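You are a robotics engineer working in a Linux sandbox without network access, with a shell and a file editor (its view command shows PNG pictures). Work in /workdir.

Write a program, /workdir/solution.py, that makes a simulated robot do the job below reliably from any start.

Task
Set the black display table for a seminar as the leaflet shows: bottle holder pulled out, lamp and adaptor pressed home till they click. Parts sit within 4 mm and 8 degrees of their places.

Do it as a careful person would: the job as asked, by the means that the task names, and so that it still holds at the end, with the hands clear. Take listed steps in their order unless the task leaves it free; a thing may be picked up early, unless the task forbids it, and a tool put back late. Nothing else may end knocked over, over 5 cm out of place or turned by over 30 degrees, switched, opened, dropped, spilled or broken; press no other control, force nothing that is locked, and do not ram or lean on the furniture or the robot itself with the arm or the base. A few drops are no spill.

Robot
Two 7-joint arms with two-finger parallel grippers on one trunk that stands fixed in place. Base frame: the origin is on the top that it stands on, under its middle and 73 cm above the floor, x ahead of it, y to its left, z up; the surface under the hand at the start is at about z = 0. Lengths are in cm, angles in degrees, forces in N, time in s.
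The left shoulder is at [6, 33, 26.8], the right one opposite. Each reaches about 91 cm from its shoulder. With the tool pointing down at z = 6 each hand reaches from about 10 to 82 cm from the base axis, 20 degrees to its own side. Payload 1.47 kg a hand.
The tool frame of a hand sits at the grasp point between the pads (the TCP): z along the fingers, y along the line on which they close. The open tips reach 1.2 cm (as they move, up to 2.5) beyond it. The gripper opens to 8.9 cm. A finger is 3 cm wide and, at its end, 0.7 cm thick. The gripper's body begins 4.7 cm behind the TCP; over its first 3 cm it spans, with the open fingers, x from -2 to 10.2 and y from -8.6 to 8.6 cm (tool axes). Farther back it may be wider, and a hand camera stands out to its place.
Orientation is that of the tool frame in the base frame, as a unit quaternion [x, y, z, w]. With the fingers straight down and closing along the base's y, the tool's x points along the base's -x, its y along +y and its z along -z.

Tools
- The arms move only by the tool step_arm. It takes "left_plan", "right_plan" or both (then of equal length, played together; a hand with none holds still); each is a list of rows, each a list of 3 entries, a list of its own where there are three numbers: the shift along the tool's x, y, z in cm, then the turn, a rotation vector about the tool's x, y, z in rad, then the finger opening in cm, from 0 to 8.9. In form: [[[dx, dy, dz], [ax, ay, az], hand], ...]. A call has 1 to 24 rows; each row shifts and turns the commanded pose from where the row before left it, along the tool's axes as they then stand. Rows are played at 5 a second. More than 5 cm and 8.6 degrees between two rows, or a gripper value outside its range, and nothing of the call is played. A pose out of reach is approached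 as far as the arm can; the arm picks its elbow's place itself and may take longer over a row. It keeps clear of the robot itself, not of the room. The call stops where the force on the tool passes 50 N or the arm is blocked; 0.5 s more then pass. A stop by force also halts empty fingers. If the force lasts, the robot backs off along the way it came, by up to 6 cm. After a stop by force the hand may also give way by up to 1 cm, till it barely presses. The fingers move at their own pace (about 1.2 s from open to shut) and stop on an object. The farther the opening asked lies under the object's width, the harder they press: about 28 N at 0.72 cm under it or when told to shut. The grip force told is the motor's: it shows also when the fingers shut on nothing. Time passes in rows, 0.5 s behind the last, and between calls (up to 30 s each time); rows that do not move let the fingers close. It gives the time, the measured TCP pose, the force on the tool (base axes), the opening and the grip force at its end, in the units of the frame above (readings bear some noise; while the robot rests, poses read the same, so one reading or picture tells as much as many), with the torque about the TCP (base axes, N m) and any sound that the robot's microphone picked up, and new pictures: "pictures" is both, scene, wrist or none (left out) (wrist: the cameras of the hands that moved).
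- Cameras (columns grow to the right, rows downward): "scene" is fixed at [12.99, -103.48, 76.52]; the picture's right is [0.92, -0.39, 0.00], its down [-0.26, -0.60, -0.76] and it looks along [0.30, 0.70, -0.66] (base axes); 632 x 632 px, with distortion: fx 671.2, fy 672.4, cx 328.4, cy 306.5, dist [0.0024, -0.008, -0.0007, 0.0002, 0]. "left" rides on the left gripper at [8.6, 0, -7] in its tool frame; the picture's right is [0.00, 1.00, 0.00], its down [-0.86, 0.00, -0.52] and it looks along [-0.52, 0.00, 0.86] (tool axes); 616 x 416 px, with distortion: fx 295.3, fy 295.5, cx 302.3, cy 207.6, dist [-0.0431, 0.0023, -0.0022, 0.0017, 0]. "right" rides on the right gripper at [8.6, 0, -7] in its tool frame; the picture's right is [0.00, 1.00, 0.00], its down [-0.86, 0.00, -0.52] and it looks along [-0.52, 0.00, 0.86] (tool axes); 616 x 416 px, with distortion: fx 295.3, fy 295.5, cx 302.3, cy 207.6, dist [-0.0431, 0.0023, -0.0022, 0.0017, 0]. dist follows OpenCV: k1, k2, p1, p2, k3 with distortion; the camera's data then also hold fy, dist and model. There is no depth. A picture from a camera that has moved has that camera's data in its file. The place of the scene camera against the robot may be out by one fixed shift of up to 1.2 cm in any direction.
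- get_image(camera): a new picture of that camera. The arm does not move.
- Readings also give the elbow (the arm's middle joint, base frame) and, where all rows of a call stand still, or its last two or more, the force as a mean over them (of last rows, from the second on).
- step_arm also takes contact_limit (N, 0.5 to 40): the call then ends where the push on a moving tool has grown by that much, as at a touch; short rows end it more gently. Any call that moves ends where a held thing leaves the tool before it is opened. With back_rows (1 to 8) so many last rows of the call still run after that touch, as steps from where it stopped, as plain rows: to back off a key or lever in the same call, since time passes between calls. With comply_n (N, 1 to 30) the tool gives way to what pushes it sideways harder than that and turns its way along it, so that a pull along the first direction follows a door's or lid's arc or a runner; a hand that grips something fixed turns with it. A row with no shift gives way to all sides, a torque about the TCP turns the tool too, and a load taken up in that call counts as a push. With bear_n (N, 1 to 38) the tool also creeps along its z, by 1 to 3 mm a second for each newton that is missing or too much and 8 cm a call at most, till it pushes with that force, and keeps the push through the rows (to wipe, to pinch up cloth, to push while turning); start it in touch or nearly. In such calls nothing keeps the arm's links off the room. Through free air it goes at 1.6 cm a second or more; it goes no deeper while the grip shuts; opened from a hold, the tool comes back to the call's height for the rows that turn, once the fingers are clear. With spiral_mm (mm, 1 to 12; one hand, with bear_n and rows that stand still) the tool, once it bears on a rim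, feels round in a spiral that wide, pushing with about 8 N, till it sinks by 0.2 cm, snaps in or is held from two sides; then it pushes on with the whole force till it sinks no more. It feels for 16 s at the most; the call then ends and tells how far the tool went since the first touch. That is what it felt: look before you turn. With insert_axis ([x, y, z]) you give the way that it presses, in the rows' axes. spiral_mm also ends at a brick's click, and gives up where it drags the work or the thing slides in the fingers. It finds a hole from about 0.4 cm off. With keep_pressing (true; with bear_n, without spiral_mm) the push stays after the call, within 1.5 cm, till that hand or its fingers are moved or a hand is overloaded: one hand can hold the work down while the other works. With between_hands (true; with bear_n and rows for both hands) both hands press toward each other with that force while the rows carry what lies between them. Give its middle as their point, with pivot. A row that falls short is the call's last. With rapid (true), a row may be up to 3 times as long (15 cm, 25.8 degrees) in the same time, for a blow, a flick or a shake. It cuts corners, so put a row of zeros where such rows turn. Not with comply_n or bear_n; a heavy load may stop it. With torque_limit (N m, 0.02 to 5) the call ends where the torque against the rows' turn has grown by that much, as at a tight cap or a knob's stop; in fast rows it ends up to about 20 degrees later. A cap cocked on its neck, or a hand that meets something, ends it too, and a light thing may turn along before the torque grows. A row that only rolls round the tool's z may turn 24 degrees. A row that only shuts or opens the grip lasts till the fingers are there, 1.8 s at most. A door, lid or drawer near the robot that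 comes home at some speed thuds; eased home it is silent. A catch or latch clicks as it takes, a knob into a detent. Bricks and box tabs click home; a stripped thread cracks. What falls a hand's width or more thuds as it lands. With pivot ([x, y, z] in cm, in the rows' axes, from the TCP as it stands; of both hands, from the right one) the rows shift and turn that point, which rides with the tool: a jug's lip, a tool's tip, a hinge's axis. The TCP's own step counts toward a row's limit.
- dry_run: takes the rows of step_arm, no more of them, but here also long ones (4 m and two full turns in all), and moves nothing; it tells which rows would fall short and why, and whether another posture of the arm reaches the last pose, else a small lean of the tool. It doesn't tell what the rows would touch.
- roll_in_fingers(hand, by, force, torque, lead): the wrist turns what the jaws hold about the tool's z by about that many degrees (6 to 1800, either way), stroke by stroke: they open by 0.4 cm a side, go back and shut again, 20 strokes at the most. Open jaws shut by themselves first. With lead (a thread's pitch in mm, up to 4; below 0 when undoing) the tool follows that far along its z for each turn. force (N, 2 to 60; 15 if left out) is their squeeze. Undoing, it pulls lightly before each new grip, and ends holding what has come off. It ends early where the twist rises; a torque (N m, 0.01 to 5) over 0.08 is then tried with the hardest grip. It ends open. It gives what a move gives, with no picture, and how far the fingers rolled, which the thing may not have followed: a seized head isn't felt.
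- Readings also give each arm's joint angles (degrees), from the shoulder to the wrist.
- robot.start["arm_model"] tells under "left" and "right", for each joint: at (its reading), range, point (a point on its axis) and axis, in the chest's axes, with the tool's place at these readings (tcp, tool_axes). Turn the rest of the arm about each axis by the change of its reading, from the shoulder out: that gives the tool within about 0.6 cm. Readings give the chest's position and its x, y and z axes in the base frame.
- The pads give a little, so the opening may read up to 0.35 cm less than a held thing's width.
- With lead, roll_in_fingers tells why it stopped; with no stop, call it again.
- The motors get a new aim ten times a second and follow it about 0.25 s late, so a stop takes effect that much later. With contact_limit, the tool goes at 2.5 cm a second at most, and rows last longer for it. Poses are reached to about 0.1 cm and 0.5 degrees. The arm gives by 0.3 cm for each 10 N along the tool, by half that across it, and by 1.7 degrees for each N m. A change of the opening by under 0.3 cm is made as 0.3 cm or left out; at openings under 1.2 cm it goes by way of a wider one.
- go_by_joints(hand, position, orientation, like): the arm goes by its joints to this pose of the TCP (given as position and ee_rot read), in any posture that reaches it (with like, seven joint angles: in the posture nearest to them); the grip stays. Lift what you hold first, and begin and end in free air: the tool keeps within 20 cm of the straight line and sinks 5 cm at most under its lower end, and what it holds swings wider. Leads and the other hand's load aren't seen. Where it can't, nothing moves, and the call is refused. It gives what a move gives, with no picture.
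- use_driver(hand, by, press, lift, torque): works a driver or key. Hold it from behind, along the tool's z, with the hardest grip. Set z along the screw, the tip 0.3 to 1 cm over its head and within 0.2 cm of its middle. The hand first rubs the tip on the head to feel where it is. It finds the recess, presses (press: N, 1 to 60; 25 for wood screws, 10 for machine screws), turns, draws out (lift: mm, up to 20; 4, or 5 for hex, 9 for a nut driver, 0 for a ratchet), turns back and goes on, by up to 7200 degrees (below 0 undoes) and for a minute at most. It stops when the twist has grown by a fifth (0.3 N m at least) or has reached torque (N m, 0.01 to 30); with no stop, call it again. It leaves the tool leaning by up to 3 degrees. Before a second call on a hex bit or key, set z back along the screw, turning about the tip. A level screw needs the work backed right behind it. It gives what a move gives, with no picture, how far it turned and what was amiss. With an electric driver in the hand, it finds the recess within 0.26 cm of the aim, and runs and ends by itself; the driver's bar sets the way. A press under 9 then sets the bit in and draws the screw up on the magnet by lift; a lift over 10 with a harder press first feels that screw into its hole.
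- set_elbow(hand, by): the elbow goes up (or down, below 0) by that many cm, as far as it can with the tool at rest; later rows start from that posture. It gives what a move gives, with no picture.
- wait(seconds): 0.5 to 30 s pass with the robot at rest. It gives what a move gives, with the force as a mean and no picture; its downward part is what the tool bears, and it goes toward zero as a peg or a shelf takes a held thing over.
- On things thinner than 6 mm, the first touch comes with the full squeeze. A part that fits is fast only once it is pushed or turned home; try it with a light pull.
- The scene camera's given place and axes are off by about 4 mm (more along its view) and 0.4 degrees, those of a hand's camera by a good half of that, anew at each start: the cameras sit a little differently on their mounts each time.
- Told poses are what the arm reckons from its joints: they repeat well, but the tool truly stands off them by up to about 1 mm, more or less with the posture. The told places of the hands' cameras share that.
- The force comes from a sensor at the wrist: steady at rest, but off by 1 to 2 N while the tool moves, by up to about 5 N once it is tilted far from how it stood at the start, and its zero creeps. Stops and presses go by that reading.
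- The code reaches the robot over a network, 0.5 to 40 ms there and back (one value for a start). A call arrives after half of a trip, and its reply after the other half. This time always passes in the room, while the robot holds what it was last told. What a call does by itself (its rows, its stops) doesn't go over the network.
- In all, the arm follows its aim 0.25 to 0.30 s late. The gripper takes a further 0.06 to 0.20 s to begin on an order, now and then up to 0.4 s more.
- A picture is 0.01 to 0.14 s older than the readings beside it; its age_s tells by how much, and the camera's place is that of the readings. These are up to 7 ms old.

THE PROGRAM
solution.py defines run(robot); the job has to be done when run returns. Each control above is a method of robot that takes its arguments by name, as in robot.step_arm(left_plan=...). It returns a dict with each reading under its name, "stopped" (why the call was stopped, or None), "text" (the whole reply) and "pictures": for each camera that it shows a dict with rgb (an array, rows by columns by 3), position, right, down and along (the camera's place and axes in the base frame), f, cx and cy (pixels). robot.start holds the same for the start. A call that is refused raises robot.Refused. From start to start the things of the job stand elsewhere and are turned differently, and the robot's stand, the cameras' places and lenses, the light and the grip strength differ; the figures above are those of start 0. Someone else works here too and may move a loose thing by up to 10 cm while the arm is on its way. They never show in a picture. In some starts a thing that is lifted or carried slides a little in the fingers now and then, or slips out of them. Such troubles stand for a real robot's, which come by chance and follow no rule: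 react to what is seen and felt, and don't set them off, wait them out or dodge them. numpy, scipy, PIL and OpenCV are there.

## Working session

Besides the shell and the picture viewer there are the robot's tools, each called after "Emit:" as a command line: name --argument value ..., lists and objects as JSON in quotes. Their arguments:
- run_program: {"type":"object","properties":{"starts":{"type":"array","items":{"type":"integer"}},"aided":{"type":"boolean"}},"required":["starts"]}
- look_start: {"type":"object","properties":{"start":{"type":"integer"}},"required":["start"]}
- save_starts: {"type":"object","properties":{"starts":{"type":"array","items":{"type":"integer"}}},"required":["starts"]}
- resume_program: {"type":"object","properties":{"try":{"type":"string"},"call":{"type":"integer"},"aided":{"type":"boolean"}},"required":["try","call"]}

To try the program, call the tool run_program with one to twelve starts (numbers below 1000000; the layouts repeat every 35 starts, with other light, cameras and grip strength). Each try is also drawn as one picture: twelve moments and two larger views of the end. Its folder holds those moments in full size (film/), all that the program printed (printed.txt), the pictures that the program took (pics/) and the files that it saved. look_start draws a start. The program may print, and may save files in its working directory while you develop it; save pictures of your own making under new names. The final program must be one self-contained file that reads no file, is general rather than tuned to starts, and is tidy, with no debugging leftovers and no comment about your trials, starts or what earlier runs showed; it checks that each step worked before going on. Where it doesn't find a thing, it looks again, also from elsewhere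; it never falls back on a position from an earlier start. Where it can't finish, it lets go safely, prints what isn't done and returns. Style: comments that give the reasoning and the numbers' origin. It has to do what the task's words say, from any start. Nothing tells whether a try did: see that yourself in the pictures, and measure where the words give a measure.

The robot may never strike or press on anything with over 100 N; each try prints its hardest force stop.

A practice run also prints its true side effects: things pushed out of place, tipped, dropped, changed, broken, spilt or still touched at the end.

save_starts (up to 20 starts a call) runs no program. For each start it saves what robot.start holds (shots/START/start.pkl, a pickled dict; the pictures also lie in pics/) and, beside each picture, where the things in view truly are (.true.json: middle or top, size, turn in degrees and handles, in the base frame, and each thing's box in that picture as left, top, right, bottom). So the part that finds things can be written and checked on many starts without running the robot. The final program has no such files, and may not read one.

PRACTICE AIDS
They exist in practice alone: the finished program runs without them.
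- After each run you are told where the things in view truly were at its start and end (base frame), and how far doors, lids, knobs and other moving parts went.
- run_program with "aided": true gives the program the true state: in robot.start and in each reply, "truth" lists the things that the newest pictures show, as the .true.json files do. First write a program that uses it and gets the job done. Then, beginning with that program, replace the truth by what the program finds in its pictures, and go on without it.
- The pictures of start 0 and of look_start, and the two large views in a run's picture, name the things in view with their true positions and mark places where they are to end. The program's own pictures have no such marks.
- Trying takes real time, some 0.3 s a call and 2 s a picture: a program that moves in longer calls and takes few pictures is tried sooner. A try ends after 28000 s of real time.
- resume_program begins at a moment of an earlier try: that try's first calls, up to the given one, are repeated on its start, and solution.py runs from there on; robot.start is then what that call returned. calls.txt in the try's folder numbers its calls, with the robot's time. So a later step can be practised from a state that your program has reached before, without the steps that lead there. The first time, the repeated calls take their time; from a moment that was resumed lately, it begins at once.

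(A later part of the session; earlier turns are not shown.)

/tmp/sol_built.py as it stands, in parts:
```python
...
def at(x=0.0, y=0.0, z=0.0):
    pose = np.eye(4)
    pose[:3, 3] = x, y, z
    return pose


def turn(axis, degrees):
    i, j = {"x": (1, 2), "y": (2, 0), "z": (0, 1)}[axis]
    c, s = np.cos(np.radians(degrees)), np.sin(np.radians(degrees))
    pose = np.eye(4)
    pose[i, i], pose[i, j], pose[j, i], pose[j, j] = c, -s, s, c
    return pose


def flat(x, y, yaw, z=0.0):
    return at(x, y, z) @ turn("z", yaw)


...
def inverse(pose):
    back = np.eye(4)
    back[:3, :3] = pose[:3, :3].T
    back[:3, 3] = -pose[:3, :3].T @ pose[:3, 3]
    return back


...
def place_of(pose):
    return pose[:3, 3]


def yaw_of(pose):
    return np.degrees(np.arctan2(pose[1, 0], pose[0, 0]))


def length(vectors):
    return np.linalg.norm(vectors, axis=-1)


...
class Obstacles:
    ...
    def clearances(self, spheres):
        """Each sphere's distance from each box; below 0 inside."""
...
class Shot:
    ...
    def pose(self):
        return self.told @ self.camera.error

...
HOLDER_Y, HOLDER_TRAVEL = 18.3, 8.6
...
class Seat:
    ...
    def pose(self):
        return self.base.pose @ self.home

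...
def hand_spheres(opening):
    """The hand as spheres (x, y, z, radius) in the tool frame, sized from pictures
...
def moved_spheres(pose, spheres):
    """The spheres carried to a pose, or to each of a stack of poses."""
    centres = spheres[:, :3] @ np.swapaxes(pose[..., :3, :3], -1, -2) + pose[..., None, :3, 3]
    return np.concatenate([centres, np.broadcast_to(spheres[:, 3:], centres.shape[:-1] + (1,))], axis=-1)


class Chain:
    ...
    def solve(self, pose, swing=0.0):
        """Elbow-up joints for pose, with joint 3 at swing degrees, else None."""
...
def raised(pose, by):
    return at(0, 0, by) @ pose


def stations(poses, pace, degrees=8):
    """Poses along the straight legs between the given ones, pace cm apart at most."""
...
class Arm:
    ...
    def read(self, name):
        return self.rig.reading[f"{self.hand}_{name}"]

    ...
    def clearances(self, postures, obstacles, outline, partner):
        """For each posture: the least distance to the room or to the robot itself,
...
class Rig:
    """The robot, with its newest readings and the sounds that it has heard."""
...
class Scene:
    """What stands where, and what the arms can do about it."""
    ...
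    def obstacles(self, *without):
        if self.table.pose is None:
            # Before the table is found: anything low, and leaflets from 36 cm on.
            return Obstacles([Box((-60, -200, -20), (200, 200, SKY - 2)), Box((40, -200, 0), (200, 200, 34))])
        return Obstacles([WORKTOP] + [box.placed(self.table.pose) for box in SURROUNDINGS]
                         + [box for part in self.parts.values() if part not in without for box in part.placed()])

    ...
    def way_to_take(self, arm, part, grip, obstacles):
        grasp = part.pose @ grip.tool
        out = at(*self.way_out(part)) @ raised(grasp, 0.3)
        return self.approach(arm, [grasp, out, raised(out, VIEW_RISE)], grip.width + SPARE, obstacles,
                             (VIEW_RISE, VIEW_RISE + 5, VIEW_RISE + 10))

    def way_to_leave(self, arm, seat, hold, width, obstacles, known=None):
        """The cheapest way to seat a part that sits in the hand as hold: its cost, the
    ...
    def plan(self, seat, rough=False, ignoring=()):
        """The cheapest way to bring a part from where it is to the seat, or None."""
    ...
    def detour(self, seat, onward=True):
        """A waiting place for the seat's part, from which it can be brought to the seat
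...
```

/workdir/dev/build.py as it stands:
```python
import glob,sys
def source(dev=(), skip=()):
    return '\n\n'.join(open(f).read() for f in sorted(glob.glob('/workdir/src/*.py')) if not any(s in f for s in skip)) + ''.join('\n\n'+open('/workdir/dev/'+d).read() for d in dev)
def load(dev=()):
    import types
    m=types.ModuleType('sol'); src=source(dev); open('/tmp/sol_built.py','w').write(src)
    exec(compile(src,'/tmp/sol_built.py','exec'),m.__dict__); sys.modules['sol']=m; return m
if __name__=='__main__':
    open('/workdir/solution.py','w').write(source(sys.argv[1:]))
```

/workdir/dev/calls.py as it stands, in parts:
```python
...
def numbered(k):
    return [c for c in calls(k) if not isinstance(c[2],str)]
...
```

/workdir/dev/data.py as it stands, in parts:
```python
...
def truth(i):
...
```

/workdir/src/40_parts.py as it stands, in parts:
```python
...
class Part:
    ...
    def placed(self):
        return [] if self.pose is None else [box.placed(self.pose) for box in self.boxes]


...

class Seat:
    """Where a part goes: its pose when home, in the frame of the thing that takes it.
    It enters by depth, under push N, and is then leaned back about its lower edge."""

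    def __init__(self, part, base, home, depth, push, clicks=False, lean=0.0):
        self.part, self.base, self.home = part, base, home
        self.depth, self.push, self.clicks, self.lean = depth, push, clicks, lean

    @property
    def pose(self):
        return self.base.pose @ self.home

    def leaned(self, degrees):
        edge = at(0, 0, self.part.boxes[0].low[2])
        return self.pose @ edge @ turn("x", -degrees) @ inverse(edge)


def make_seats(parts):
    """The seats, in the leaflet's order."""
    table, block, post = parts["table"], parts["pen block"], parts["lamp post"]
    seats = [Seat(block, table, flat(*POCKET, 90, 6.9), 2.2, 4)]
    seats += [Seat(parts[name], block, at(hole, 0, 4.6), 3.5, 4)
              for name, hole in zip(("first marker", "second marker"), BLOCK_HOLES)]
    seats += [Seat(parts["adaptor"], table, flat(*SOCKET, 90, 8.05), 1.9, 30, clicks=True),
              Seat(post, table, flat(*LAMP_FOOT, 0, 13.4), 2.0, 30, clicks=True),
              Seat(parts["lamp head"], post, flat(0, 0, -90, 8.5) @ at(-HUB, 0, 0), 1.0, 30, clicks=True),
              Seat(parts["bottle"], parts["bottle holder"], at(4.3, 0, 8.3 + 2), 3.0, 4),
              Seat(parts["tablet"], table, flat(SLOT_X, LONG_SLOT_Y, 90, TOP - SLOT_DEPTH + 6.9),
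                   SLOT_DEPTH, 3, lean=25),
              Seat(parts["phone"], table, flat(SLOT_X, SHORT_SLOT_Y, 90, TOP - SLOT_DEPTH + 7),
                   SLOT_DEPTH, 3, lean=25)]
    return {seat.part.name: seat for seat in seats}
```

Emit:
run_program --starts '[35,36,37,38,39,40,41,42,43,44,45,46]' --aided true

```text
start 35: the program ran to its end; ended at 59 s after 41 calls; force stops 0; side effects: none; picture: runs/010_start35/film.png
truly, at the start (base frame, cm): small bottle middle [16.3, 2.5, 8.3], turned -171.0 degrees; display tablet middle [33.5, -64.8, 8.1], turned -9.0 degrees; phone middle [32.7, -69.5, 8.2], turned -9.0 degrees; board marker middle [42.6, 11.6, 7.1], turned -121.0 degrees; board marker middle [39.5, 6.4, 7.1], turned -121.0 degrees; pen block middle [19.1, -29.5, 2.2], turned 16.0 degrees; lamp post middle [47.3, 1.5, 9.7], turned -121.0 degrees; lamp head middle [22.0, -52.3, 1.0], turned -131.0 degrees; mains adaptor middle [22.2, -9.9, 3.0], turned 152.0 degrees; grey castor wheel middle [18.3, -81.8, 0.9], turned -90.0 degrees; display table bottle holder middle [35.5, -13.6, 5.0], slid to 0.0 (shut 0.0, open 8.6); marker board middle [45.0, 6.4, 1.8], turned -121.0 degrees; grey castor wheel middle [18.3, -90.2, 0.9], turned -90.0 degrees; castor stem middle [18.3, -97.5, 2.8], turned -90.0 degrees; device block middle [33.1, -67.2, 1.5], turned -99.0 degrees; model table middle [27.2, 18.4, 2.7], turned -90.0 degrees
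truly, at the end (base frame, cm): small bottle middle [16.3, 2.5, 8.3], turned -171.0 degrees; display tablet middle [33.5, -64.8, 8.1], turned -9.0 degrees; phone middle [32.7, -69.5, 8.2], turned -9.0 degrees; board marker middle [42.6, 11.6, 7.1], turned -121.0 degrees; board marker middle [39.5, 6.4, 7.1], turned -121.0 degrees; pen block middle [19.1, -29.5, 2.2], turned 16.0 degrees; lamp post middle [47.3, 1.5, 9.7], turned -121.0 degrees; lamp head middle [22.0, -52.3, 1.0], turned -131.0 degrees; mains adaptor middle [22.2, -9.9, 3.0], turned 152.0 degrees; display table bottle holder middle [35.5, -13.6, 5.0], slid to 0.0 (shut 0.0, open 8.6); adaptor rest middle [23.9, -37.6, 1.3], turned -90.0 degrees; model table middle [27.2, 18.4, 2.7], turned -90.0 degrees; device block middle [33.1, -67.2, 1.5], turned -99.0 degrees; marker board middle [45.0, 6.4, 1.8], turned -121.0 degrees
truly, parts that move: display table bottle holder slides from 0 (shut) to 86 (open) mm: 0 at the start, 0 to 0 on the way, 0 at the end

start 36: the program ran to its end; ended at 56 s after 37 calls; force stops 0; side effects: none; picture: runs/010_start36/film.png
truly, at the start (base frame, cm): small bottle middle [19.5, -12.0, 8.3], turned 79.0 degrees; display tablet middle [40.5, -55.2, 8.1], turned -7.0 degrees; phone middle [39.9, -59.9, 8.2], turned -7.0 degrees; board marker middle [47.5, 18.1, 7.1], turned -127.0 degrees; board marker middle [44.0, 13.3, 7.1], turned -127.0 degrees; pen block middle [19.0, -20.3, 2.2], turned -170.0 degrees; lamp post middle [51.2, 7.6, 9.7], turned -127.0 degrees; lamp head middle [22.0, -42.4, 1.0], turned -150.0 degrees; mains adaptor middle [17.1, -31.3, 3.0], turned -43.0 degrees; leaflet middle [58.0, -25.9, 20.0],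 turned -90.0 degrees; display table bottle holder middle [35.5, -3.6, 5.0], slid to 0.0 (shut 0.0, open 8.6); marker board middle [49.4, 12.7, 1.8], turned -127.0 degrees; adaptor rest middle [23.9, -27.6, 1.3], turned -90.0 degrees; device block middle [40.2, -57.6, 1.5], turned -97.0 degrees; model table middle [27.2, 28.4, 2.7], turned -90.0 degrees
truly, at the end (base frame, cm): small bottle middle [19.5, -12.0, 8.3], turned 79.0 degrees; display tablet middle [40.5, -55.2, 8.1], turned -7.0 degrees; phone middle [39.9, -59.9, 8.2], turned -7.0 degrees; board marker middle [47.5, 18.1, 7.1], turned -127.0 degrees; board marker middle [44.0, 13.3, 7.1], turned -127.0 degrees; pen block middle [19.0, -20.3, 2.2], turned -170.0 degrees; lamp post middle [51.2, 7.6, 9.7], turned -127.0 degrees; lamp head middle [22.0, -42.4, 1.0], turned -150.0 degrees; mains adaptor middle [17.1, -31.3, 3.0], turned -43.0 degrees; display table bottle holder middle [35.5, -3.6, 5.0], slid to 0.0 (shut 0.0, open 8.6); adaptor rest middle [23.9, -27.6, 1.3], turned -90.0 degrees; model table middle [27.2, 28.4, 2.7], turned -90.0 degrees; device block middle [40.2, -57.6, 1.5], turned -97.0 degrees; grey castor wheel middle [18.3, -71.8, 0.9], turned -90.0 degrees
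truly, parts that move: display table bottle holder slides from 0 (shut) to 86 (open) mm: 0 at the start, 0 to 0 on the way, 0 at the end

start 37: the program ran to its end; ended at 57 s after 38 calls; force stops 0; side effects: none; picture: runs/010_start37/film.png
truly, at the start (base frame, cm): small bottle middle [22.7, 24.9, 8.3], turned 89.0 degrees; display tablet middle [31.3, -35.5, 8.1], turned 2.0 degrees; phone middle [31.4, -40.2, 8.2], turned 2.0 degrees; board marker middle [32.0, 32.9, 7.1], turned -91.0 degrees; board marker middle [32.0, 26.9, 7.1], turned -91.0 degrees; pen block middle [26.4, 2.7, 2.2], turned 40.0 degrees; lamp post middle [41.2, 26.6, 9.7], turned -91.0 degrees; lamp head middle [21.8, -20.6, 1.0], turned 36.0 degrees; mains adaptor middle [15.1, -10.8, 3.0], turned -81.0 degrees; display table bottle holder middle [35.5, 16.4, 5.0], slid to 0.0 (shut 0.0, open 8.6); leaflet middle [57.5, -1.8, 20.0], turned -87.0 degrees; marker board middle [36.7, 29.7, 1.8], turned -91.0 degrees; adaptor rest middle [23.9, -7.6, 1.3], turned -90.0 degrees; model table middle [27.1, 48.5, 2.7], turned -90.0 degrees; model table rest middle [27.4, 53.2, 1.4], turned -90.0 degrees; model star base middle [44.1, 56.9, 2.2], turned -90.0 degrees
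truly, at the end (base frame, cm): small bottle middle [22.7, 24.9, 8.3], turned 89.0 degrees; display tablet middle [31.3, -35.5, 8.1], turned 2.0 degrees; phone middle [31.4, -40.2, 8.2], turned 2.0 degrees; board marker middle [32.0, 32.9, 7.1], turned -91.0 degrees; board marker middle [32.0, 26.9, 7.1], turned -91.0 degrees; pen block middle [26.4, 2.7, 2.2], turned 40.0 degrees; lamp post middle [41.2, 26.6, 9.7], turned -91.0 degrees; lamp head middle [21.8, -20.6, 1.0], turned 36.0 degrees; mains adaptor middle [15.1, -10.8, 3.0], turned -81.0 degrees; display table bottle holder middle [35.5, 16.4, 5.0], slid to 0.0 (shut 0.0, open 8.6); marker board middle [36.7, 29.7, 1.8], turned -91.0 degrees; castor body middle [32.5, -57.2, 2.8], turned -90.0 degrees; castor stem middle [18.3, -67.5, 2.8], turned -90.0 degrees; grey castor wheel middle [18.3, -51.8, 0.9], turned -90.0 degrees; grey castor wheel middle [18.3, -60.2, 0.9], turned -90.0 degrees; body rest middle [33.0, -57.2, 1.5], turned -90.0 degrees
truly, parts that move: display table bottle holder slides from 0 (shut) to 86 (open) mm: 0 at the start, 0 to 0 on the way, 0 at the end

start 38: the program ran to its end; ended at 64 s after 44 calls; force stops 0; side effects: none; picture: runs/010_start38/film.png
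truly, at the start (base frame, cm): small bottle middle [18.1, -9.1, 8.3], turned -73.0 degrees; display tablet middle [35.5, -62.9, 8.1], turned 5.0 degrees; phone middle [35.9, -67.6, 8.2], turned 5.0 degrees; board marker middle [33.1, 10.0, 7.1], turned -82.0 degrees; board marker middle [34.0, 4.0, 7.1], turned -82.0 degrees; pen block middle [19.3, -24.8, 2.2], turned 47.0 degrees; lamp post middle [43.2, 5.2, 9.7], turned -82.0 degrees; lamp head middle [9.6, -45.6, 1.0], turned -173.0 degrees; mains adaptor middle [21.2, -55.8, 3.0], turned 10.0 degrees; marker board middle [38.3, 7.5, 1.8], turned -82.0 degrees; display table bottle holder middle [30.5, -13.6, 5.0], slid to 0.0 (shut 0.0, open 8.6); leaflet middle [50.3, -29.1, 20.0], turned -86.0 degrees; grey castor wheel middle [13.3, -81.8, 0.9], turned -90.0 degrees; model table middle [22.2, 18.5, 2.7], turned -90.0 degrees; model star base middle [39.2, 26.9, 2.2], turned -90.0 degrees; grey castor wheel middle [13.3, -90.2, 0.9], turned -90.0 degrees
truly, at the end (base frame, cm): small bottle middle [18.1, -9.1, 8.3], turned -73.0 degrees; display tablet middle [35.5, -62.9, 8.1], turned 5.0 degrees; phone middle [35.9, -67.6, 8.2], turned 5.0 degrees; board marker middle [34.0, 4.0, 7.1], turned -82.0 degrees; pen block middle [19.3, -24.8, 2.2], turned 47.0 degrees; lamp post middle [43.2, 5.2, 9.7], turned -82.0 degrees; lamp head middle [9.6, -45.6, 1.0], turned -173.0 degrees; mains adaptor middle [21.2, -55.8, 3.0], turned 10.0 degrees; display table bottle holder middle [30.5, -13.6, 5.0], slid to 0.0 (shut 0.0, open 8.6); adaptor rest middle [18.9, -37.6, 1.3], turned -90.0 degrees; model table middle [22.2, 18.5, 2.7], turned -90.0 degrees; device block middle [35.7, -65.3, 1.5], turned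 -85.0 degrees; leaflet middle [50.3, -29.1, 20.0], turned -86.0 degrees; marker board middle [38.3, 7.5, 1.8], turned -82.0 degrees
truly, parts that move: display table bottle holder slides from 0 (shut) to 86 (open) mm: 0 at the start, 0 to 0 on the way, 0 at the end

start 39: the program ran to its end; ended at 55 s after 38 calls; force stops 0; side effects: none; picture: runs/010_start39/film.png
truly, at the start (base frame, cm): small bottle middle [17.8, 29.2, 8.3], turned 170.0 degrees; display tablet middle [30.1, -35.2, 8.1], turned -1.0 degrees; phone middle [30.1, -39.9, 8.2], turned -1.0 degrees; board marker middle [31.3, 32.2, 7.1], turned -74.0 degrees; board marker middle [32.9, 26.4, 7.1], turned -74.0 degrees; pen block middle [8.0, -5.2, 2.2], turned -103.0 degrees; lamp post middle [41.8, 28.7, 9.7], turned -74.0 degrees; lamp head middle [15.9, -15.8, 1.0], turned -15.0 degrees; mains adaptor middle [17.4, 14.2, 3.0], turned -65.0 degrees; leaflet middle [56.2, -5.5, 20.0], turned -89.0 degrees; adaptor rest middle [23.9, -7.6, 1.3], turned -90.0 degrees; display table bottle holder middle [35.5, 16.4, 5.0], slid to 0.0 (shut 0.0, open 8.6); marker board middle [36.7, 30.4, 1.8], turned -74.0 degrees; model table middle [27.1, 48.5, 2.7], turned -90.0 degrees; device block middle [30.1, -37.6, 1.5], turned -91.0 degrees
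truly, at the end (base frame, cm): small bottle middle [17.8, 29.2, 8.3], turned 170.0 degrees; display tablet middle [30.1, -35.2, 8.1], turned -1.0 degrees; phone middle [30.1, -39.9, 8.2], turned -1.0 degrees; board marker middle [31.3, 32.2, 7.1], turned -74.0 degrees; board marker middle [32.9, 26.4, 7.1], turned -74.0 degrees; pen block middle [8.0, -5.2, 2.2], turned -103.0 degrees; lamp post middle [41.8, 28.7, 9.7], turned -74.0 degrees; lamp head middle [15.9, -15.8, 1.0], turned -15.0 degrees; mains adaptor middle [17.4, 14.2, 3.0], turned -65.0 degrees; display table bottle holder middle [35.5, 16.4, 5.0], slid to 0.0 (shut 0.0, open 8.6); marker board middle [36.7, 30.4, 1.8], turned -74.0 degrees; castor body middle [32.5, -57.2, 2.8], turned -90.0 degrees; castor stem middle [18.3, -67.5, 2.8], turned -90.0 degrees; grey castor wheel middle [18.3, -60.2, 0.9], turned -90.0 degrees; grey castor wheel middle [18.3, -51.8, 0.9], turned -90.0 degrees; body rest middle [33.0, -57.2, 1.5], turned -90.0 degrees
truly, parts that move: display table bottle holder slides from 0 (shut) to 86 (open) mm: 0 at the start, 0 to 0 on the way, 0 at the end

start 40: the program ran to its end; ended at 56 s after 38 calls; force stops 0; side effects: none; picture: runs/010_start40/film.png
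truly, at the start (base frame, cm): small bottle middle [23.2, 7.8, 8.3], turned 103.0 degrees; display tablet middle [33.5, -34.4, 8.1], turned -8.0 degrees; phone middle [32.8, -39.1, 8.2], turned -8.0 degrees; board marker middle [48.8, 37.6, 7.1], turned -122.0 degrees; board marker middle [45.7, 32.5, 7.1], turned -122.0 degrees; lamp post middle [53.4, 27.5, 9.7], turned -122.0 degrees; lamp head middle [20.0, -17.4, 1.0], turned -170.0 degrees; display table bottle holder middle [35.5, 16.4, 5.0], slid to 0.0 (shut 0.0, open 8.6); leaflet middle [58.4, -1.3, 20.0], turned -91.0 degrees; marker board middle [51.2, 32.4, 1.8], turned -122.0 degrees; adaptor rest middle [23.9, -7.6, 1.3], turned -90.0 degrees; model table middle [27.1, 48.5, 2.7], turned -90.0 degrees; device block middle [33.1, -36.8, 1.5], turned -98.0 degrees
truly, at the end (base frame, cm): small bottle middle [23.2, 7.8, 8.3], turned 103.0 degrees; display tablet middle [33.5, -34.4, 8.1], turned -8.0 degrees; phone middle [32.8, -39.1, 8.2], turned -8.0 degrees; board marker middle [48.8, 37.6, 7.1], turned -122.0 degrees; board marker middle [45.7, 32.5, 7.1], turned -122.0 degrees; pen block middle [11.5, 20.7, 2.2], turned 16.0 degrees; lamp post middle [53.4, 27.5, 9.7], turned -122.0 degrees; lamp head middle [20.0, -17.4, 1.0], turned -170.0 degrees; mains adaptor middle [9.1, -8.4, 3.0], turned 26.0 degrees; display table bottle holder middle [35.5, 16.4, 5.0], slid to 0.0 (shut 0.0, open 8.6); castor body middle [32.5, -57.2, 2.8], turned -90.0 degrees; castor stem middle [18.3, -67.5, 2.8], turned -90.0 degrees; grey castor wheel middle [18.3, -60.2, 0.9], turned -90.0 degrees; grey castor wheel middle [18.3, -51.8, 0.9], turned -90.0 degrees; body rest middle [33.0, -57.2, 1.5],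 turned -90.0 degrees; adaptor rest middle [23.9, -7.6, 1.3], turned -90.0 degrees
truly, parts that move: display table bottle holder slides from 0 (shut) to 86 (open) mm: 0 at the start, 0 to 0 on the way, 0 at the end

start 41: the program ran to its end; ended at 55 s after 38 calls; force stops 0; side effects: none; picture: runs/010_start41/film.png
truly, at the start (base frame, cm): small bottle middle [25.7, 9.1, 8.3], turned -46.0 degrees; display tablet middle [28.0, -35.2, 8.1], turned 6.0 degrees; phone middle [28.4, -39.9, 8.2], turned 6.0 degrees; board marker middle [45.3, 39.5, 7.1], turned -82.0 degrees; board marker middle [46.2, 33.5, 7.1], turned -82.0 degrees; pen block middle [8.5, 19.0, 2.2], turned 162.0 degrees; lamp post middle [55.3, 34.6, 9.7], turned -82.0 degrees; lamp head middle [13.5, -17.7, 1.0], turned -65.0 degrees; mains adaptor middle [15.4, -1.5, 3.0], turned 105.0 degrees; leaflet middle [55.1, -3.6, 20.0], turned -82.0 degrees; display table bottle holder middle [35.5, 16.4, 5.0], slid to 0.0 (shut 0.0, open 8.6); adaptor rest middle [23.9, -7.6, 1.3], turned -90.0 degrees; marker board middle [50.4, 37.0, 1.8], turned -82.0 degrees; model table middle [27.1, 48.5, 2.7], turned -90.0 degrees
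truly, at the end (base frame, cm): small bottle middle [25.7, 9.1, 8.3], turned -46.0 degrees; display tablet middle [28.0, -35.2, 8.1], turned 6.0 degrees; phone middle [28.4, -39.9, 8.2], turned 6.0 degrees; board marker middle [45.3, 39.5, 7.1], turned -82.0 degrees; board marker middle [46.2, 33.5, 7.1], turned -82.0 degrees; pen block middle [8.5, 19.0, 2.2], turned 162.0 degrees; lamp post middle [55.3, 34.6, 9.7], turned -82.0 degrees; lamp head middle [13.5, -17.7, 1.0], turned -65.0 degrees; mains adaptor middle [15.4, -1.5, 3.0], turned 105.0 degrees; display table bottle holder middle [35.5, 16.4, 5.0], slid to 0.0 (shut 0.0, open 8.6); castor body middle [32.5, -57.2, 2.8], turned -90.0 degrees; castor stem middle [18.3, -67.5, 2.8], turned -90.0 degrees; grey castor wheel middle [18.3, -51.8, 0.9], turned -90.0 degrees; grey castor wheel middle [18.3, -60.2, 0.9], turned -90.0 degrees; body rest middle [33.0, -57.2, 1.5], turned -90.0 degrees; adaptor rest middle [23.9, -7.6, 1.3], turned -90.0 degrees
truly, parts that move: display table bottle holder slides from 0 (shut) to 86 (open) mm: 0 at the start, 0 to 0 on the way, 0 at the end

start 42: the program ran to its end; ended at 58 s after 39 calls; force stops 0; side effects: none; picture: runs/010_start42/film.png
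truly, at the start (base frame, cm): small bottle middle [24.7, 17.6, 8.3], turned -48.0 degrees; display tablet middle [33.3, -31.1, 8.1], turned -25.0 degrees; phone middle [31.3, -35.4, 8.2], turned -25.0 degrees; board marker middle [40.7, 33.6, 7.1], turned -61.0 degrees; board marker middle [43.6, 28.3, 7.1], turned -61.0 degrees; pen block middle [17.2, 5.3, 2.2], turned -85.0 degrees; lamp post middle [51.8, 32.6, 9.7], turned -61.0 degrees; lamp head middle [14.5, -18.9, 1.0], turned -69.0 degrees; mains adaptor middle [16.5, 15.7, 3.0], turned 122.0 degrees; leaflet middle [55.8, 0.3, 20.0], turned -88.0 degrees; display table bottle holder middle [35.5, 16.4, 5.0], slid to -0.0 (shut 0.0, open 8.6); adaptor rest middle [23.9, -7.6, 1.3], turned -90.0 degrees; marker board middle [46.4, 33.0, 1.8], turned -61.0 degrees; model table middle [27.2, 48.4, 2.7], turned -90.0 degrees; device block middle [32.3, -33.3, 1.5], turned -115.0 degrees; model table rest middle [27.4, 53.1, 1.4], turned -90.0 degrees
truly, at the end (base frame, cm): small bottle middle [24.7, 17.6, 8.3], turned -48.0 degrees; display tablet middle [33.3, -31.1, 8.1], turned -25.0 degrees; phone middle [31.3, -35.4, 8.2], turned -25.0 degrees; board marker middle [40.7, 33.6, 7.1], turned -61.0 degrees; board marker middle [43.6, 28.3, 7.1], turned -61.0 degrees; pen block middle [17.2, 5.3, 2.2], turned -85.0 degrees; lamp post middle [51.8, 32.6, 9.7], turned -61.0 degrees; lamp head middle [14.5, -18.9, 1.0], turned -69.0 degrees; mains adaptor middle [16.5, 15.7, 3.0], turned 122.0 degrees; display table bottle holder middle [35.5, 16.4, 5.0], slid to -0.0 (shut 0.0, open 8.6); castor body middle [32.4, -57.3, 2.8], turned -90.0 degrees; castor stem middle [18.3, -67.5, 2.8], turned -90.0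 degrees; grey castor wheel middle [18.3, -51.8, 0.9], turned -90.0 degrees; grey castor wheel middle [18.3, -60.2, 0.9], turned -90.0 degrees; body rest middle [33.0, -57.2, 1.5], turned -90.0 degrees; adaptor rest middle [23.9, -7.6, 1.3], turned -90.0 degrees
truly, parts that move: display table bottle holder slides from 0 (shut) to 86 (open) mm: -0 at the start, -0 to -0 on the way, -0 at the end

start 43: the program ran to its end; ended at 63 s after 40 calls; force stops 0; side effects: none; picture: runs/010_start43/film.png
truly, at the start (base frame, cm): small bottle middle [20.6, 14.1, 8.3], turned -21.0 degrees; display tablet middle [28.2, -30.3, 8.1], turned 1.0 degrees; phone middle [28.3, -35.0, 8.2], turned 1.0 degrees; board marker middle [35.4, 42.5, 7.1], turned -89.0 degrees; board marker middle [35.5, 36.5, 7.1], turned -89.0 degrees; pen block middle [7.5, -8.5, 2.2], turned 28.0 degrees; lamp post middle [44.7, 36.4, 9.7], turned -89.0 degrees; mains adaptor middle [27.9, 34.8, 3.0], turned 108.0 degrees; leaflet middle [51.7, -1.4, 20.0], turned -92.0 degrees; marker board middle [40.2, 39.4, 1.8], turned -89.0 degrees; display table bottle holder middle [30.5, 21.4, 5.0], slid to 0.0 (shut 0.0, open 8.6); model table middle [22.1, 53.5, 2.7], turned -90.0 degrees; model star base middle [39.1, 61.9, 2.2], turned -90.0 degrees; model table rest middle [22.4, 58.2, 1.4], turned -90.0 degrees
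truly, at the end (base frame, cm): small bottle middle [20.6, 14.1, 8.3], turned -21.0 degrees; display tablet middle [28.2, -30.3, 8.1], turned 1.0 degrees; phone middle [28.3, -35.0, 8.2], turned 1.0 degrees; board marker middle [35.4, 42.5, 7.1], turned -89.0 degrees; board marker middle [35.5, 36.5, 7.1], turned -89.0 degrees; pen block middle [7.5, -8.5, 2.2], turned 28.0 degrees; lamp post middle [44.7, 36.4, 9.7], turned -89.0 degrees; lamp head middle [17.4, -20.0, 1.0], turned 144.0 degrees; mains adaptor middle [27.9, 34.8, 3.0], turned 108.0 degrees; display table bottle holder middle [30.5, 21.4, 5.0], slid to 0.0 (shut 0.0, open 8.6); castor body middle [27.5, -52.3, 2.8], turned -90.0 degrees; castor stem middle [13.3, -62.5, 2.8], turned -90.0 degrees; body rest middle [28.0, -52.2, 1.5], turned -90.0 degrees; adaptor rest middle [18.9, -2.6, 1.3], turned -90.0 degrees; castor axle middle [15.1, -70.6, 4.1], turned -90.0 degrees; grey castor wheel middle [13.3, -55.2, 0.9], turned -90.0 degrees
truly, parts that move: display table bottle holder slides from 0 (shut) to 86 (open) mm: 0 at the start, 0 to 0 on the way, 0 at the end

start 44: the program ran to its end; ended at 58 s after 41 calls; force stops 0; side effects: none; picture: runs/010_start44/film.png
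truly, at the start (base frame, cm): small bottle middle [9.9, -4.5, 8.3], turned 129.0 degrees; display tablet middle [30.0, -59.8, 8.1], turned -10.0 degrees; phone middle [29.1, -64.4, 8.2], turned -10.0 degrees; board marker middle [40.5, 12.4, 7.1], turned -83.0 degrees; board marker middle [41.3, 6.5, 7.1], turned -83.0 degrees; pen block middle [24.7, -11.2, 2.2], turned 156.0 degrees; lamp post middle [50.5, 7.5, 9.7], turned -83.0 degrees; lamp head middle [21.9, -41.9, 1.0], turned -175.0 degrees; mains adaptor middle [23.5, -18.0, 3.0], turned 158.0 degrees; display table bottle holder middle [35.5, -8.6, 5.0], slid to 0.0 (shut 0.0, open 8.6); marker board middle [45.6, 9.9, 1.8], turned -83.0 degrees; grey castor wheel middle [18.3, -76.8, 0.9], turned -90.0 degrees; leaflet middle [56.5, -30.6, 20.0], turned -96.0 degrees; grey castor wheel middle [18.3, -85.2, 0.9], turned -90.0 degrees; castor stem middle [18.3, -92.5, 2.8], turned -90.0 degrees; model table middle [27.2, 23.4, 2.7], turned -90.0 degrees
truly, at the end (base frame, cm): small bottle middle [9.9, -4.5, 8.3], turned 129.0 degrees; display tablet middle [30.0, -59.8, 8.1], turned -10.0 degrees; phone middle [29.1, -64.4, 8.2], turned -10.0 degrees; board marker middle [40.5, 12.4, 7.1], turned -83.0 degrees; board marker middle [41.3, 6.5, 7.1], turned -83.0 degrees; pen block middle [24.7, -11.2, 2.2], turned 156.0 degrees; lamp post middle [50.5, 7.5, 9.7], turned -83.0 degrees; lamp head middle [21.9, -41.9, 1.0], turned -175.0 degrees; mains adaptor middle [23.5, -18.0, 3.0], turned 158.0 degrees; display table bottle holder middle [35.5, -8.6, 5.0], slid to 0.0 (shut 0.0, open 8.6); device block middle [29.5, -62.2, 1.5], turned -100.0 degrees; adaptor rest middle [23.9, -32.6, 1.3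], turned -90.0 degrees; model table middle [27.2, 23.4, 2.7], turned -90.0 degrees; marker board middle [45.6, 9.9, 1.8], turned -83.0 degrees
truly, parts that move: display table bottle holder slides from 0 (shut) to 86 (open) mm: 0 at the start, 0 to 0 on the way, 0 at the end

start 45: the program ran to its end; ended at 58 s after 38 calls; force stops 0; side effects: none; picture: runs/010_start45/film.png
truly, at the start (base frame, cm): small bottle middle [25.2, 35.0, 8.3], turned -2.0 degrees; display tablet middle [34.9, -30.7, 8.1], turned -7.0 degrees; board marker middle [32.2, 34.3, 7.1], turned -90.0 degrees; board marker middle [32.2, 28.3, 7.1], turned -90.0 degrees; pen block middle [9.9, 12.5, 2.2], turned -6.0 degrees; lamp post middle [41.4, 28.1, 9.7], turned -90.0 degrees; lamp head middle [23.1, -19.2, 1.0], turned -28.0 degrees; mains adaptor middle [26.5, 19.2, 3.0], turned -56.0 degrees; leaflet middle [55.7, 0.4, 20.0], turned -84.0 degrees; display table bottle holder middle [35.5, 16.4, 5.0], slid to 0.0 (shut 0.0, open 8.6); marker board middle [36.9, 31.1, 1.8], turned -90.0 degrees; model star base middle [44.2, 56.9, 2.2], turned -90.0 degrees; adaptor rest middle [23.9, -7.6, 1.3], turned -90.0 degrees; model table middle [27.2, 48.4, 2.7], turned -90.0 degrees; model table rest middle [27.4, 53.1, 1.4], turned -90.0 degrees; model bottle middle [31.8, 61.4, 3.5], turned -90.0 degrees
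truly, at the end (base frame, cm): small bottle middle [25.2, 35.0, 8.3], turned -2.0 degrees; display tablet middle [34.9, -30.7, 8.1], turned -7.0 degrees; phone middle [34.3, -35.4, 8.2], turned -7.0 degrees; board marker middle [32.2, 34.3, 7.1], turned -90.0 degrees; board marker middle [32.2, 28.3, 7.1], turned -90.0 degrees; pen block middle [9.9, 12.5, 2.2], turned -6.0 degrees; lamp post middle [41.4, 28.1, 9.7], turned -90.0 degrees; lamp head middle [23.1, -19.2, 1.0], turned -28.0 degrees; mains adaptor middle [26.5, 19.2, 3.0], turned -56.0 degrees; display table bottle holder middle [35.5, 16.4, 5.0], slid to 0.0 (shut 0.0, open 8.6); marker board middle [36.9, 31.1, 1.8], turned -90.0 degrees; castor body middle [32.4, -57.3, 2.8], turned -90.0 degrees; castor stem middle [18.3, -67.5, 2.8], turned -90.0 degrees; grey castor wheel middle [18.3, -51.8, 0.9], turned -90.0 degrees; grey castor wheel middle [18.3, -60.2, 0.9], turned -90.0 degrees; body rest middle [33.0, -57.2, 1.5], turned -90.0 degrees
truly, parts that move: display table bottle holder slides from 0 (shut) to 86 (open) mm: 0 at the start, 0 to 0 on the way, 0 at the end

start 46: the program ran to its end; ended at 57 s after 38 calls; force stops 0; side effects: none; picture: runs/010_start46/film.png
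truly, at the start (base frame, cm): small bottle middle [19.8, 30.0, 8.3], turned -13.0 degrees; display tablet middle [39.7, -31.3, 8.1], turned -1.0 degrees; phone middle [39.7, -36.1, 8.2], turned -1.0 degrees; board marker middle [43.5, 42.1, 7.1], turned -122.0 degrees; board marker middle [40.3, 37.0, 7.1], turned -122.0 degrees; pen block middle [24.7, -33.4, 2.2], turned -95.0 degrees; lamp post middle [48.0, 31.9, 9.7], turned -122.0 degrees; lamp head middle [26.6, -21.2, 1.0], turned -104.0 degrees; mains adaptor middle [15.6, -18.6, 3.0], turned -114.0 degrees; leaflet middle [56.5, -4.6, 20.0], turned -92.0 degrees; display table bottle holder middle [35.5, 16.4, 5.0], slid to 0.0 (shut 0.0, open 8.6); adaptor rest middle [23.9, -7.6, 1.3], turned -90.0 degrees; marker board middle [45.7, 36.9, 1.8], turned -122.0 degrees; model table middle [27.1, 48.5, 2.7], turned -90.0 degrees; device block middle [39.7, -33.8, 1.5], turned -91.0 degrees
truly, at the end (base frame, cm): small bottle middle [19.8, 30.0, 8.3], turned -13.0 degrees; display tablet middle [39.7, -31.3, 8.1], turned -1.0 degrees; phone middle [39.7, -36.1, 8.2], turned -1.0 degrees; board marker middle [43.5, 42.1, 7.1], turned -122.0 degrees; board marker middle [40.3, 37.0, 7.1], turned -122.0 degrees; pen block middle [24.7, -33.4, 2.2], turned -95.0 degrees; lamp post middle [48.0, 31.9, 9.7], turned -122.0 degrees; lamp head middle [26.6, -21.2, 1.0], turned -104.0 degrees; mains adaptor middle [15.6, -18.6, 3.0], turned -114.0 degrees; display table bottle holder middle [35.5, 16.4, 5.0], slid to 0.0 (shut 0.0, open 8.6); castor body middle [32.5, -57.2, 2.8], turned -90.0 degrees; castor stem middle [18.3, -67.5, 2.8], turned -90.0 degrees; grey castor wheel middle [18.3, -51.8, 0.9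], turned -90.0 degrees; grey castor wheel middle [18.3, -60.2, 0.9], turned -90.0 degrees; body rest middle [33.0, -57.2, 1.5], turned -90.0 degrees; adaptor rest middle [23.9, -7.6, 1.3], turned -90.0 degrees
truly, parts that move: display table bottle holder slides from 0 (shut) to 86 (open) mm: 0 at the start, 0 to 0 on the way, 0 at the end
```

```bash
cd /workdir; cat > dev/stub.py <<'E'
TRUE_NAMES = {'pen block':'pen block','adaptor':'mains adaptor','lamp post':'lamp post','lamp head':'lamp head','bottle':'small bottle','tablet':'display tablet','phone':'phone',
  'first marker':'board marker','second marker':'board marker','marker board':'marker board','device block':'device block','adaptor rest':'adaptor rest'}
def true_of(R, part, near=None):
    ts = [t for t in R.last if t['name'] == TRUE_NAMES[part.name]]
    if not ts: return None
    if near is None: near = place_of(part.pose)
    return min(ts, key=lambda t: length(np.array(t['centre']) - near))
def load_truth(sc, things):
    by = {}
    for t in things:
        if t['name'] == 'board marker':
            m = by.setdefault('markers', [])
            if all(length(np.array(t['centre']) - o['centre']) > 1 for o in m): m.append(t)
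        else: by[t['name']] = t
    h = by['display table bottle holder']['centre']; P = sc.parts
    P['table'].pose = flat(h[0] - 5.8, h[1] - 18.3, 0); P['bottle holder'].pose = P['table'].pose @ at(0, HOLDER_Y)
    lf = by['leaflet']; P['leaflet'].pose = flat(lf['centre'][0], lf['centre'][1], lf['yaw'] + 90) @ at(-9.65)
    for k, v in TRUE_NAMES.items():
        if v in by: P[k].pose = tpose(by[v])
    for k, t in zip(('first marker', 'second marker'), by['markers']): P[k].pose = tpose(t)
E
cat > dev/rec.py <<'E'
# ---- development only: recorder
import pickle as _pickle, builtins as _b, time as _time
_log = None
def say(*a):
    global _log
    _log = _log or open('log.txt', 'w')
    _b.print(*[np.round(x, 2).tolist() if isinstance(x, np.ndarray) else (round(float(x), 2) if isinstance(x, (float, np.floating)) else x) for x in a], file=_log, flush=True)
class Recorder:
    def __init__(s, robot):
        s.r = robot; s.Refused = robot.Refused; s.start = robot.start; s.f = open('calls.pkl', 'wb'); s.n = 0; s.truth = {}; s.all = []; s.last = []
        s.keep('start', {}, robot.start)
    def keep(s, name, a, r):
        d = dict(r)
        d['pictures'] = {c: {**p, 'rgb': cv2.imencode('.png', p['rgb'], [cv2.IMWRITE_PNG_COMPRESSION, 1])[1]} for c, p in (r.get('pictures') or {}).items()}
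        _pickle.dump((name, a, d), s.f); s.f.flush()
        if r.get('truth') and r.get('pictures'): s.last = r['truth']; s.all += r['truth']
        for t in r.get('truth') or []: s.truth[t['name']] = t
    def __getattr__(s, name):
        def f(**a):
            try: r = getattr(s.r, name)(**a)
            except s.Refused as e:
                _pickle.dump((name, a, str(e)), s.f); say('   REFUSED', name, str(e)); raise
            s.n += 1; s.keep(name, a, r)
            extra = [l for l in r['text'].split('\n') if not l.startswith(('clock', 'left_', 'right_', 'chest', 'left joints', 'right joints', 'pictures', 'taken'))]
            extra = [l.replace('the force on the tool changed by as much as was asked; the commanded pose now lies on the row\'s line, as far along as the tool got', 'TOUCH') for l in extra]
            if extra: say('   #', s.n, name, r.get('clock'), ' | '.join(extra)[:420])
            return r
        return f
def tpose(t):
    return flat(t['centre'][0], t['centre'][1], t['yaw'], t['centre'][2])
E
cat > dev/plantest.py <<'E'
import sys,time; sys.path.insert(0,'/workdir/dev')
import build,numpy as np,glob; from calls import *
S=build.load(['rec.py','stub.py'])
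class Fake:
    def __init__(s,start): s.start=start
for d in sys.argv[1:]:
    C=numbered(d); rig=S.Rig(Fake(C[0][2])); sc=S.Scene(rig)
    S.load_truth(sc,[t for c in C for t in c[2].get('truth') or []])
    out=[]; t0=time.time()
    for name,seat in sc.seats.items():
        if name=='bottle': sc.parts['bottle holder'].pose=sc.parts['bottle holder'].pose@S.at(-8.6)
        p=sc.plan(seat)
        if p: out.append('%s:%s%.1f'%(name.split()[0][:4]+name.split()[-1][0],p.arm.hand[0],p.cost))
        else: out.append(name+':NONE')
        if not p or p.cost>5:
            q=sc.plan(seat,ignoring=[sc.parts['bottle']]); dt=sc.detour(seat)
            out[-1]+='[nobottle %s, detour %s]'%(q and round(q.cost,1), dt and round(dt[0],1))
        seat.part.pose=seat.pose
    print(d[-7:],' '.join(out),'%.0fs'%(time.time()-t0),flush=True)
E
python3 dev/plantest.py runs/010_start*
```

```text
start35 penb:l5.3[nobottle 5.3, detour 12.2] firsm:r0.0 secom:l0.0 adapa:r0.6 lampp:r0.0 lamph:r1.6 bottb:l0.0 tablt:r5.7[nobottle 5.7, detour 5.7] phone:NONE[nobottle None, detour None] 79s
start36 pen block:NONE[nobottle 1.2, detour None] firsm:l0.0 secom:l0.0 adapa:r6.1[nobottle 6.1, detour 8.8] lampp:r0.0 lamph:r5.1[nobottle 5.1, detour 5.2] bottb:l0.0 tablt:r3.5 phone:NONE[nobottle None, detour None] 203s
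start37 penb:l4.4 firsm:l0.5 secom:r0.0 adapa:l0.1 lampp:l0.0 lamph:l2.4 bottb:r0.0 tablt:r0.9 phone:NONE[nobottle None, detour None] 70s
start38 penb:l5.6[nobottle 5.6, detour 6.4] firsm:l0.0 secom:l0.0 adapa:r0.9 lampp:r0.0 lamp head:NONE[nobottle None, detour None] bottb:r0.0 tablet:NONE[nobottle None, detour None] phone:NONE[nobottle None, detour None] 174s
Still running in the background as job /tmp/bash_jobs.1000/e73f9b431c73 (pid 2243).
```

```bash
cd /workdir; cat /tmp/bash_jobs.1000/e73f9b431c73/stdout; cat /tmp/bash_jobs.1000/e73f9b431c73/rc 2>/dev/null || kill -- -$(cat /tmp/bash_jobs.1000/e73f9b431c73/pid); ls src dev
```

```text
start35 penb:l5.3[nobottle 5.3, detour 12.2] firsm:r0.0 secom:l0.0 adapa:r0.6 lampp:r0.0 lamph:r1.6 bottb:l0.0 tablt:r5.7[nobottle 5.7, detour 5.7] phone:NONE[nobottle None, detour None] 79s
start36 pen block:NONE[nobottle 1.2, detour None] firsm:l0.0 secom:l0.0 adapa:r6.1[nobottle 6.1, detour 8.8] lampp:r0.0 lamph:r5.1[nobottle 5.1, detour 5.2] bottb:l0.0 tablt:r3.5 phone:NONE[nobottle None, detour None] 203s
start37 penb:l4.4 firsm:l0.5 secom:r0.0 adapa:l0.1 lampp:l0.0 lamph:l2.4 bottb:r0.0 tablt:r0.9 phone:NONE[nobottle None, detour None] 70s
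start38 penb:l5.6[nobottle 5.6, detour 6.4] firsm:l0.0 secom:l0.0 adapa:r0.9 lampp:r0.0 lamp head:NONE[nobottle None, detour None] bottb:r0.0 tablet:NONE[nobottle None, detour None] phone:NONE[nobottle None, detour None] 174s
start39 penb:l3.5 firsm:l0.6 secom:r0.0 adapa:r0.1 lampp:l0.0 lamph:l0.2 bottb:l2.1 tablt:r1.1 phone:NONE[nobottle None, detour None] 68s
start40 penb:r3.9 firsm:l0.0 secom:l0.0 adapa:l0.1 lampp:l0.0 lamph:l1.7 bottb:l0.0 tablt:r0.5 phone:NONE[nobottle None, detour None] 63s
start41 penb:r4.0 firsm:l0.0 secom:l0.0 adapa:l0.1 lampp:l0.0 lamph:l3.1 bottb:r0.0 tablt:r1.7 phone:NONE[nobottle None, detour None] 63s
start42 penb:r1.1 firsm:l0.0 secom:l0.0 adapa:r2.2 lampp:l0.0 lamph:r5.7[nobottle 5.7, detour 7.0] bottb:r0.0 tablt:r0.6 phone:NONE[nobottle None, detour None] 93s
start43 penb:l1.1 firsm:l0.0 secom:l0.0 adapa:r0.1 lampp:l0.0 lamph:l1.7 bottb:r0.0 tablt:l0.5 phone:NONE[nobottle None, detour None] 52s
start44 penb:l3.8 firsm:l0.0 secom:l0.0 adapa:r2.3 lampp:r0.0 lamph:r6.0[nobottle 6.0, detour 4.8] bottb:l0.0 tablt:r4.5 phone:NONE[nobottle None, detour None] 60s
dev:
base.py
build.py
cal1.pkl
calls.py
data.py
e1.py
e2.py
e3.py
e4.py
e5.py
e6.py
kin.py
m_table.py
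meas.py
mont.py
plantest.py
rec.py
stub.py

src:
10_geometry.py
20_shapes.py
30_camera.py
40_parts.py
50_arm.py
55_motion.py
60_planning.py
```

```bash
cd /workdir; python3 - <<'E'
p='src/40_parts.py'; s=open(p).read()
a=s.index('class Seat:'); b=s.index('def make_seats')
s=s[:a]+'''class Seat:
    """Where a part goes: its pose when home, in the frame of the thing that takes it.
    It enters by depth, under push N. A device in a slot is then leaned back by lean."""

    def __init__(self, part, base, home, depth, push, clicks=False, lean=0.0):
        self.part, self.base, self.home = part, base, home
        self.depth, self.push, self.clicks, self.lean = depth, push, clicks, lean

    def leaned(self, degrees):
        """Turned about the slot's middle, with the lower corner kept on the slot's floor."""
        pivot = at(0, 0, self.part.boxes[0].low[2] + self.depth / 2)
        return (self.base.pose @ self.home @ at(0, 0, 0.5 * np.sin(np.radians(degrees)))
                @ pivot @ turn("x", -degrees) @ inverse(pivot))

    @property
    def pose(self):
        """As the part enters. A device leans a little already: upright, the hand would meet the lamp."""
        return self.leaned(self.lean / 3)


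'''+s[b:]
s=s.replace('lean=25','lean=24')
open(p,'w').write(s)
E
cat > dev/why.py <<'E'
import sys,time; sys.path.insert(0,'/workdir/dev')
import build,numpy as np,glob; from calls import *
S=build.load(['rec.py','stub.py'])
class Fake:
    def __init__(s,start): s.start=start
def scene(d,upto):
    C=numbered(d); rig=S.Rig(Fake(C[0][2])); sc=S.Scene(rig)
    S.load_truth(sc,[t for c in C for t in c[2].get('truth') or []])
    for name,seat in sc.seats.items():
        if name=='bottle': sc.parts['bottle holder'].pose=sc.parts['bottle holder'].pose@S.at(-8.6)
        if name==upto: return sc,seat
        seat.part.pose=seat.leaned(seat.lean)
def names(sc,*wo): return ['worktop']+['sur%d'%i for i in range(len(S.SURROUNDINGS))]+[p.name for p in sc.parts.values() if p not in wo for b in p.placed()]
if __name__=='__main__':
    sc,seat=scene(sys.argv[1],sys.argv[2]); part=seat.part; ob=sc.obstacles(part); N=names(sc,part)
    print(np.round(part.pose[:3,3],1), np.round(sc.table.pose[:3,3],1))
    for g in part.grips[:int(sys.argv[3])]:
        o=[]
        for T in (part.pose@g.tool, seat.pose@g.tool):
            c=ob.clearances(S.moved_spheres(S.stations([S.raised(T,9),T],1.2),S.hand_spheres(round(g.width+1.6,1)))).min(0)
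            o.append(' '.join('%s %.1f'%(N[i],c[i]) for i in np.argsort(c)[:2] if c[i]<2))
        r=[]
        for arm in sc.arms:
            t=sc.way_to_take(arm,part,g,ob); l=sc.way_to_leave(arm,seat,S.inverse(g.tool),g.width,ob)
            q=arm.chain.solve(part.pose@g.tool)
            r.append((arm.hand[0],t and round(t[0],1),l and round(l[0],1), None if q is None else np.round(np.degrees(q)).astype(int).tolist()))
        print(np.round(g.tool[0,3],1),round(S.yaw_of(part.pose@g.tool@S.DOWN)),round(g.cost,1),o,r)
E
python3 dev/why.py runs/010_start38 'lamp head' 16;python3 dev/why.py runs/010_start38 'tablet' 6; python3 dev/why.py runs/010_start39 'phone' 6;  python3 dev/why.py runs/010_start39 'pen block' 6
```

```text
[  9.6 -45.6   1. ] [ 24.7 -31.9   0. ]
5.3 -173 0.0 ['worktop 0.5', 'lamp post 1.5'] [('l', None, None, None), ('r', None, np.float64(0.2), None)]
5.3 7 0.0 ['worktop 0.5', 'lamp post 1.5'] [('l', None, None, None), ('r', None, np.float64(0.2), None)]
0.5 -173 0.2 ['worktop 0.5', ''] [('l', None, None, None), ('r', None, np.float64(0.0), None)]
0.5 7 0.2 ['worktop 0.5', ''] [('l', None, None, None), ('r', None, np.float64(0.0), None)]
-2.5 -173 0.8 ['worktop 0.5', ''] [('l', None, None, None), ('r', None, np.float64(0.0), None)]
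-2.5 7 0.8 ['worktop 0.5', ''] [('l', None, None, None), ('r', None, np.float64(0.0), None)]
5.9 -173 1.5 ['worktop 0.6', 'lamp post 1.5'] [('l', None, None, None), ('r', None, np.float64(0.2), None)]
4.7 -173 1.5 ['worktop 0.6', 'lamp post 1.5'] [('l', None, None, None), ('r', None, np.float64(0.2), None)]
4.7 7 1.5 ['worktop 0.6', 'lamp post 1.5'] [('l', None, None, None), ('r', None, np.float64(0.2), None)]
5.9 7 1.5 ['worktop 0.6', 'lamp post 1.5'] [('l', None, None, None), ('r', None, np.float64(0.2), None)]
1.1 -173 1.7 ['worktop 0.6', ''] [('l', None, None, None), ('r', None, np.float64(0.0), None)]
-0.1 -173 1.7 ['worktop 0.6', ''] [('l', None, None, None), ('r', None, np.float64(0.0), None)]
-0.1 7 1.7 ['worktop 0.6', ''] [('l', None, None, None), ('r', None, np.float64(0.0), None)]
1.1 7 1.7 ['worktop 0.6', ''] [('l', None, None, None), ('r', None, np.float64(0.0), None)]
-5.0 -173 1.7 ['worktop 0.5 adaptor rest 1.4', ''] [('l', None, None, None), ('r', None, np.float64(0.0), None)]
-5.0 7 1.7 ['worktop 0.5 adaptor rest 1.4', ''] [('l', None, None, None), ('r', None, np.float64(0.0), None)]
[ 35.5 -62.9   8.1] [ 24.7 -31.9   0. ]
-0.0 5 0.0 ['phone 1.2 lamp head 1.2', ''] [('l', None, None, None), ('r', np.float64(0.9), None, [-45, -3, 0, 135, 0, 48, 130])]
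0.0 -175 0.0 ['phone 1.2 lamp head 1.2', ''] [('l', None, None, None), ('r', np.float64(0.9), None, [-45, -3, 0, 135, 0, 48, -50])]
0.6 5 1.5 ['phone 1.3 lamp head 1.3', ''] [('l', None, None, None), ('r', np.float64(0.8), None, [-40, 5, 0, 124, -12, 62, 142])]
-0.6 5 1.5 ['phone 1.3 lamp head 1.4', ''] [('l', None, None, None), ('r', np.float64(0.7), None, [-51, -9, 0, 144, 20, 38, 109])]
-0.6 -175 1.5 ['phone 1.3 lamp head 1.4', ''] [('l', None, None, None), ('r', np.float64(0.7), None, [-51, -9, 0, 144, 20, 38, -71])]
0.6 -175 1.5 ['phone 1.3 lamp head 1.3', ''] [('l', None, None, None), ('r', np.float64(0.8), None, [-40, 5, 0, 124, -12, 62, -38])]
[ 30.1 -39.9   8.2] [29.7 -1.9  0. ]
-0.0 -1 0.0 ['', ''] [('l', None, np.float64(0.0), None), ('r', np.float64(1.7), None, [-16, -40, 0, 166, 0, 55, 165])]
0.0 179 0.0 ['', ''] [('l', None, np.float64(2.3), None), ('r', np.float64(0.4), np.float64(2.6), [-16, -40, 0, 166, 0, 55, -15])]
0.6 -1 1.5 ['', ''] [('l', None, np.float64(0.0), None), ('r', np.float64(2.6), np.float64(1.5), [-13, -24, 0, 152, -3, 66, 170])]
-0.6 -1 1.5 ['', ''] [('l', None, np.float64(0.0), None), ('r', np.float64(3.1), None, None)]
-0.6 179 1.5 ['', ''] [('l', None, np.float64(1.4), None), ('r', np.float64(3.1), None, None)]
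0.6 179 1.5 ['', ''] [('l', None, None, None), ('r', np.float64(0.0), np.float64(0.6), [-13, -24, 0, 152, -3, 66, -10])]
[ 8.  -5.2  2.2] [29.7 -1.9  0. ]
-0.0 -103 0.0 ['', 'table 0.8'] [('l', None, np.float64(1.1), [87, 4, 0, 147, 0, 30, 164]), ('r', None, np.float64(1.1), [86, -15, 0, 167, 0, 28, 9])]
0.0 77 0.0 ['', 'table 0.8'] [('l', None, np.float64(1.1), [87, 4, 0, 147, 0, 30, -16]), ('r', None, np.float64(1.1), None)]
-0.0 -13 0.7 ['', 'leaflet 0.3 table 1.0'] [('l', None, np.float64(0.7), [87, 4, 0, 147, 0, 29, -106]), ('r', None, np.float64(0.7), [86, -14, 0, 167, 0, 27, -81])]
0.0 167 0.7 ['', 'table 1.0'] [('l', None, np.float64(0.7), [87, 4, 0, 147, 0, 29, 74]), ('r', None, np.float64(0.7), [86, -14, 0, 167, 0, 27, 99])]
0.6 -103 1.5 ['', 'table 0.8'] [('l', np.float64(3.5), np.float64(1.0), [89, 12, 0, 132, -5, 51, 169]), ('r', None, np.float64(1.0), None)]
-0.6 -103 1.5 ['', 'table 0.8'] [('l', None, np.float64(1.0), [89, -2, 0, 159, 24, 9, 143]), ('r', None, np.float64(1.0), [85, -4, 0, 153, 3, 46, 5])]
```

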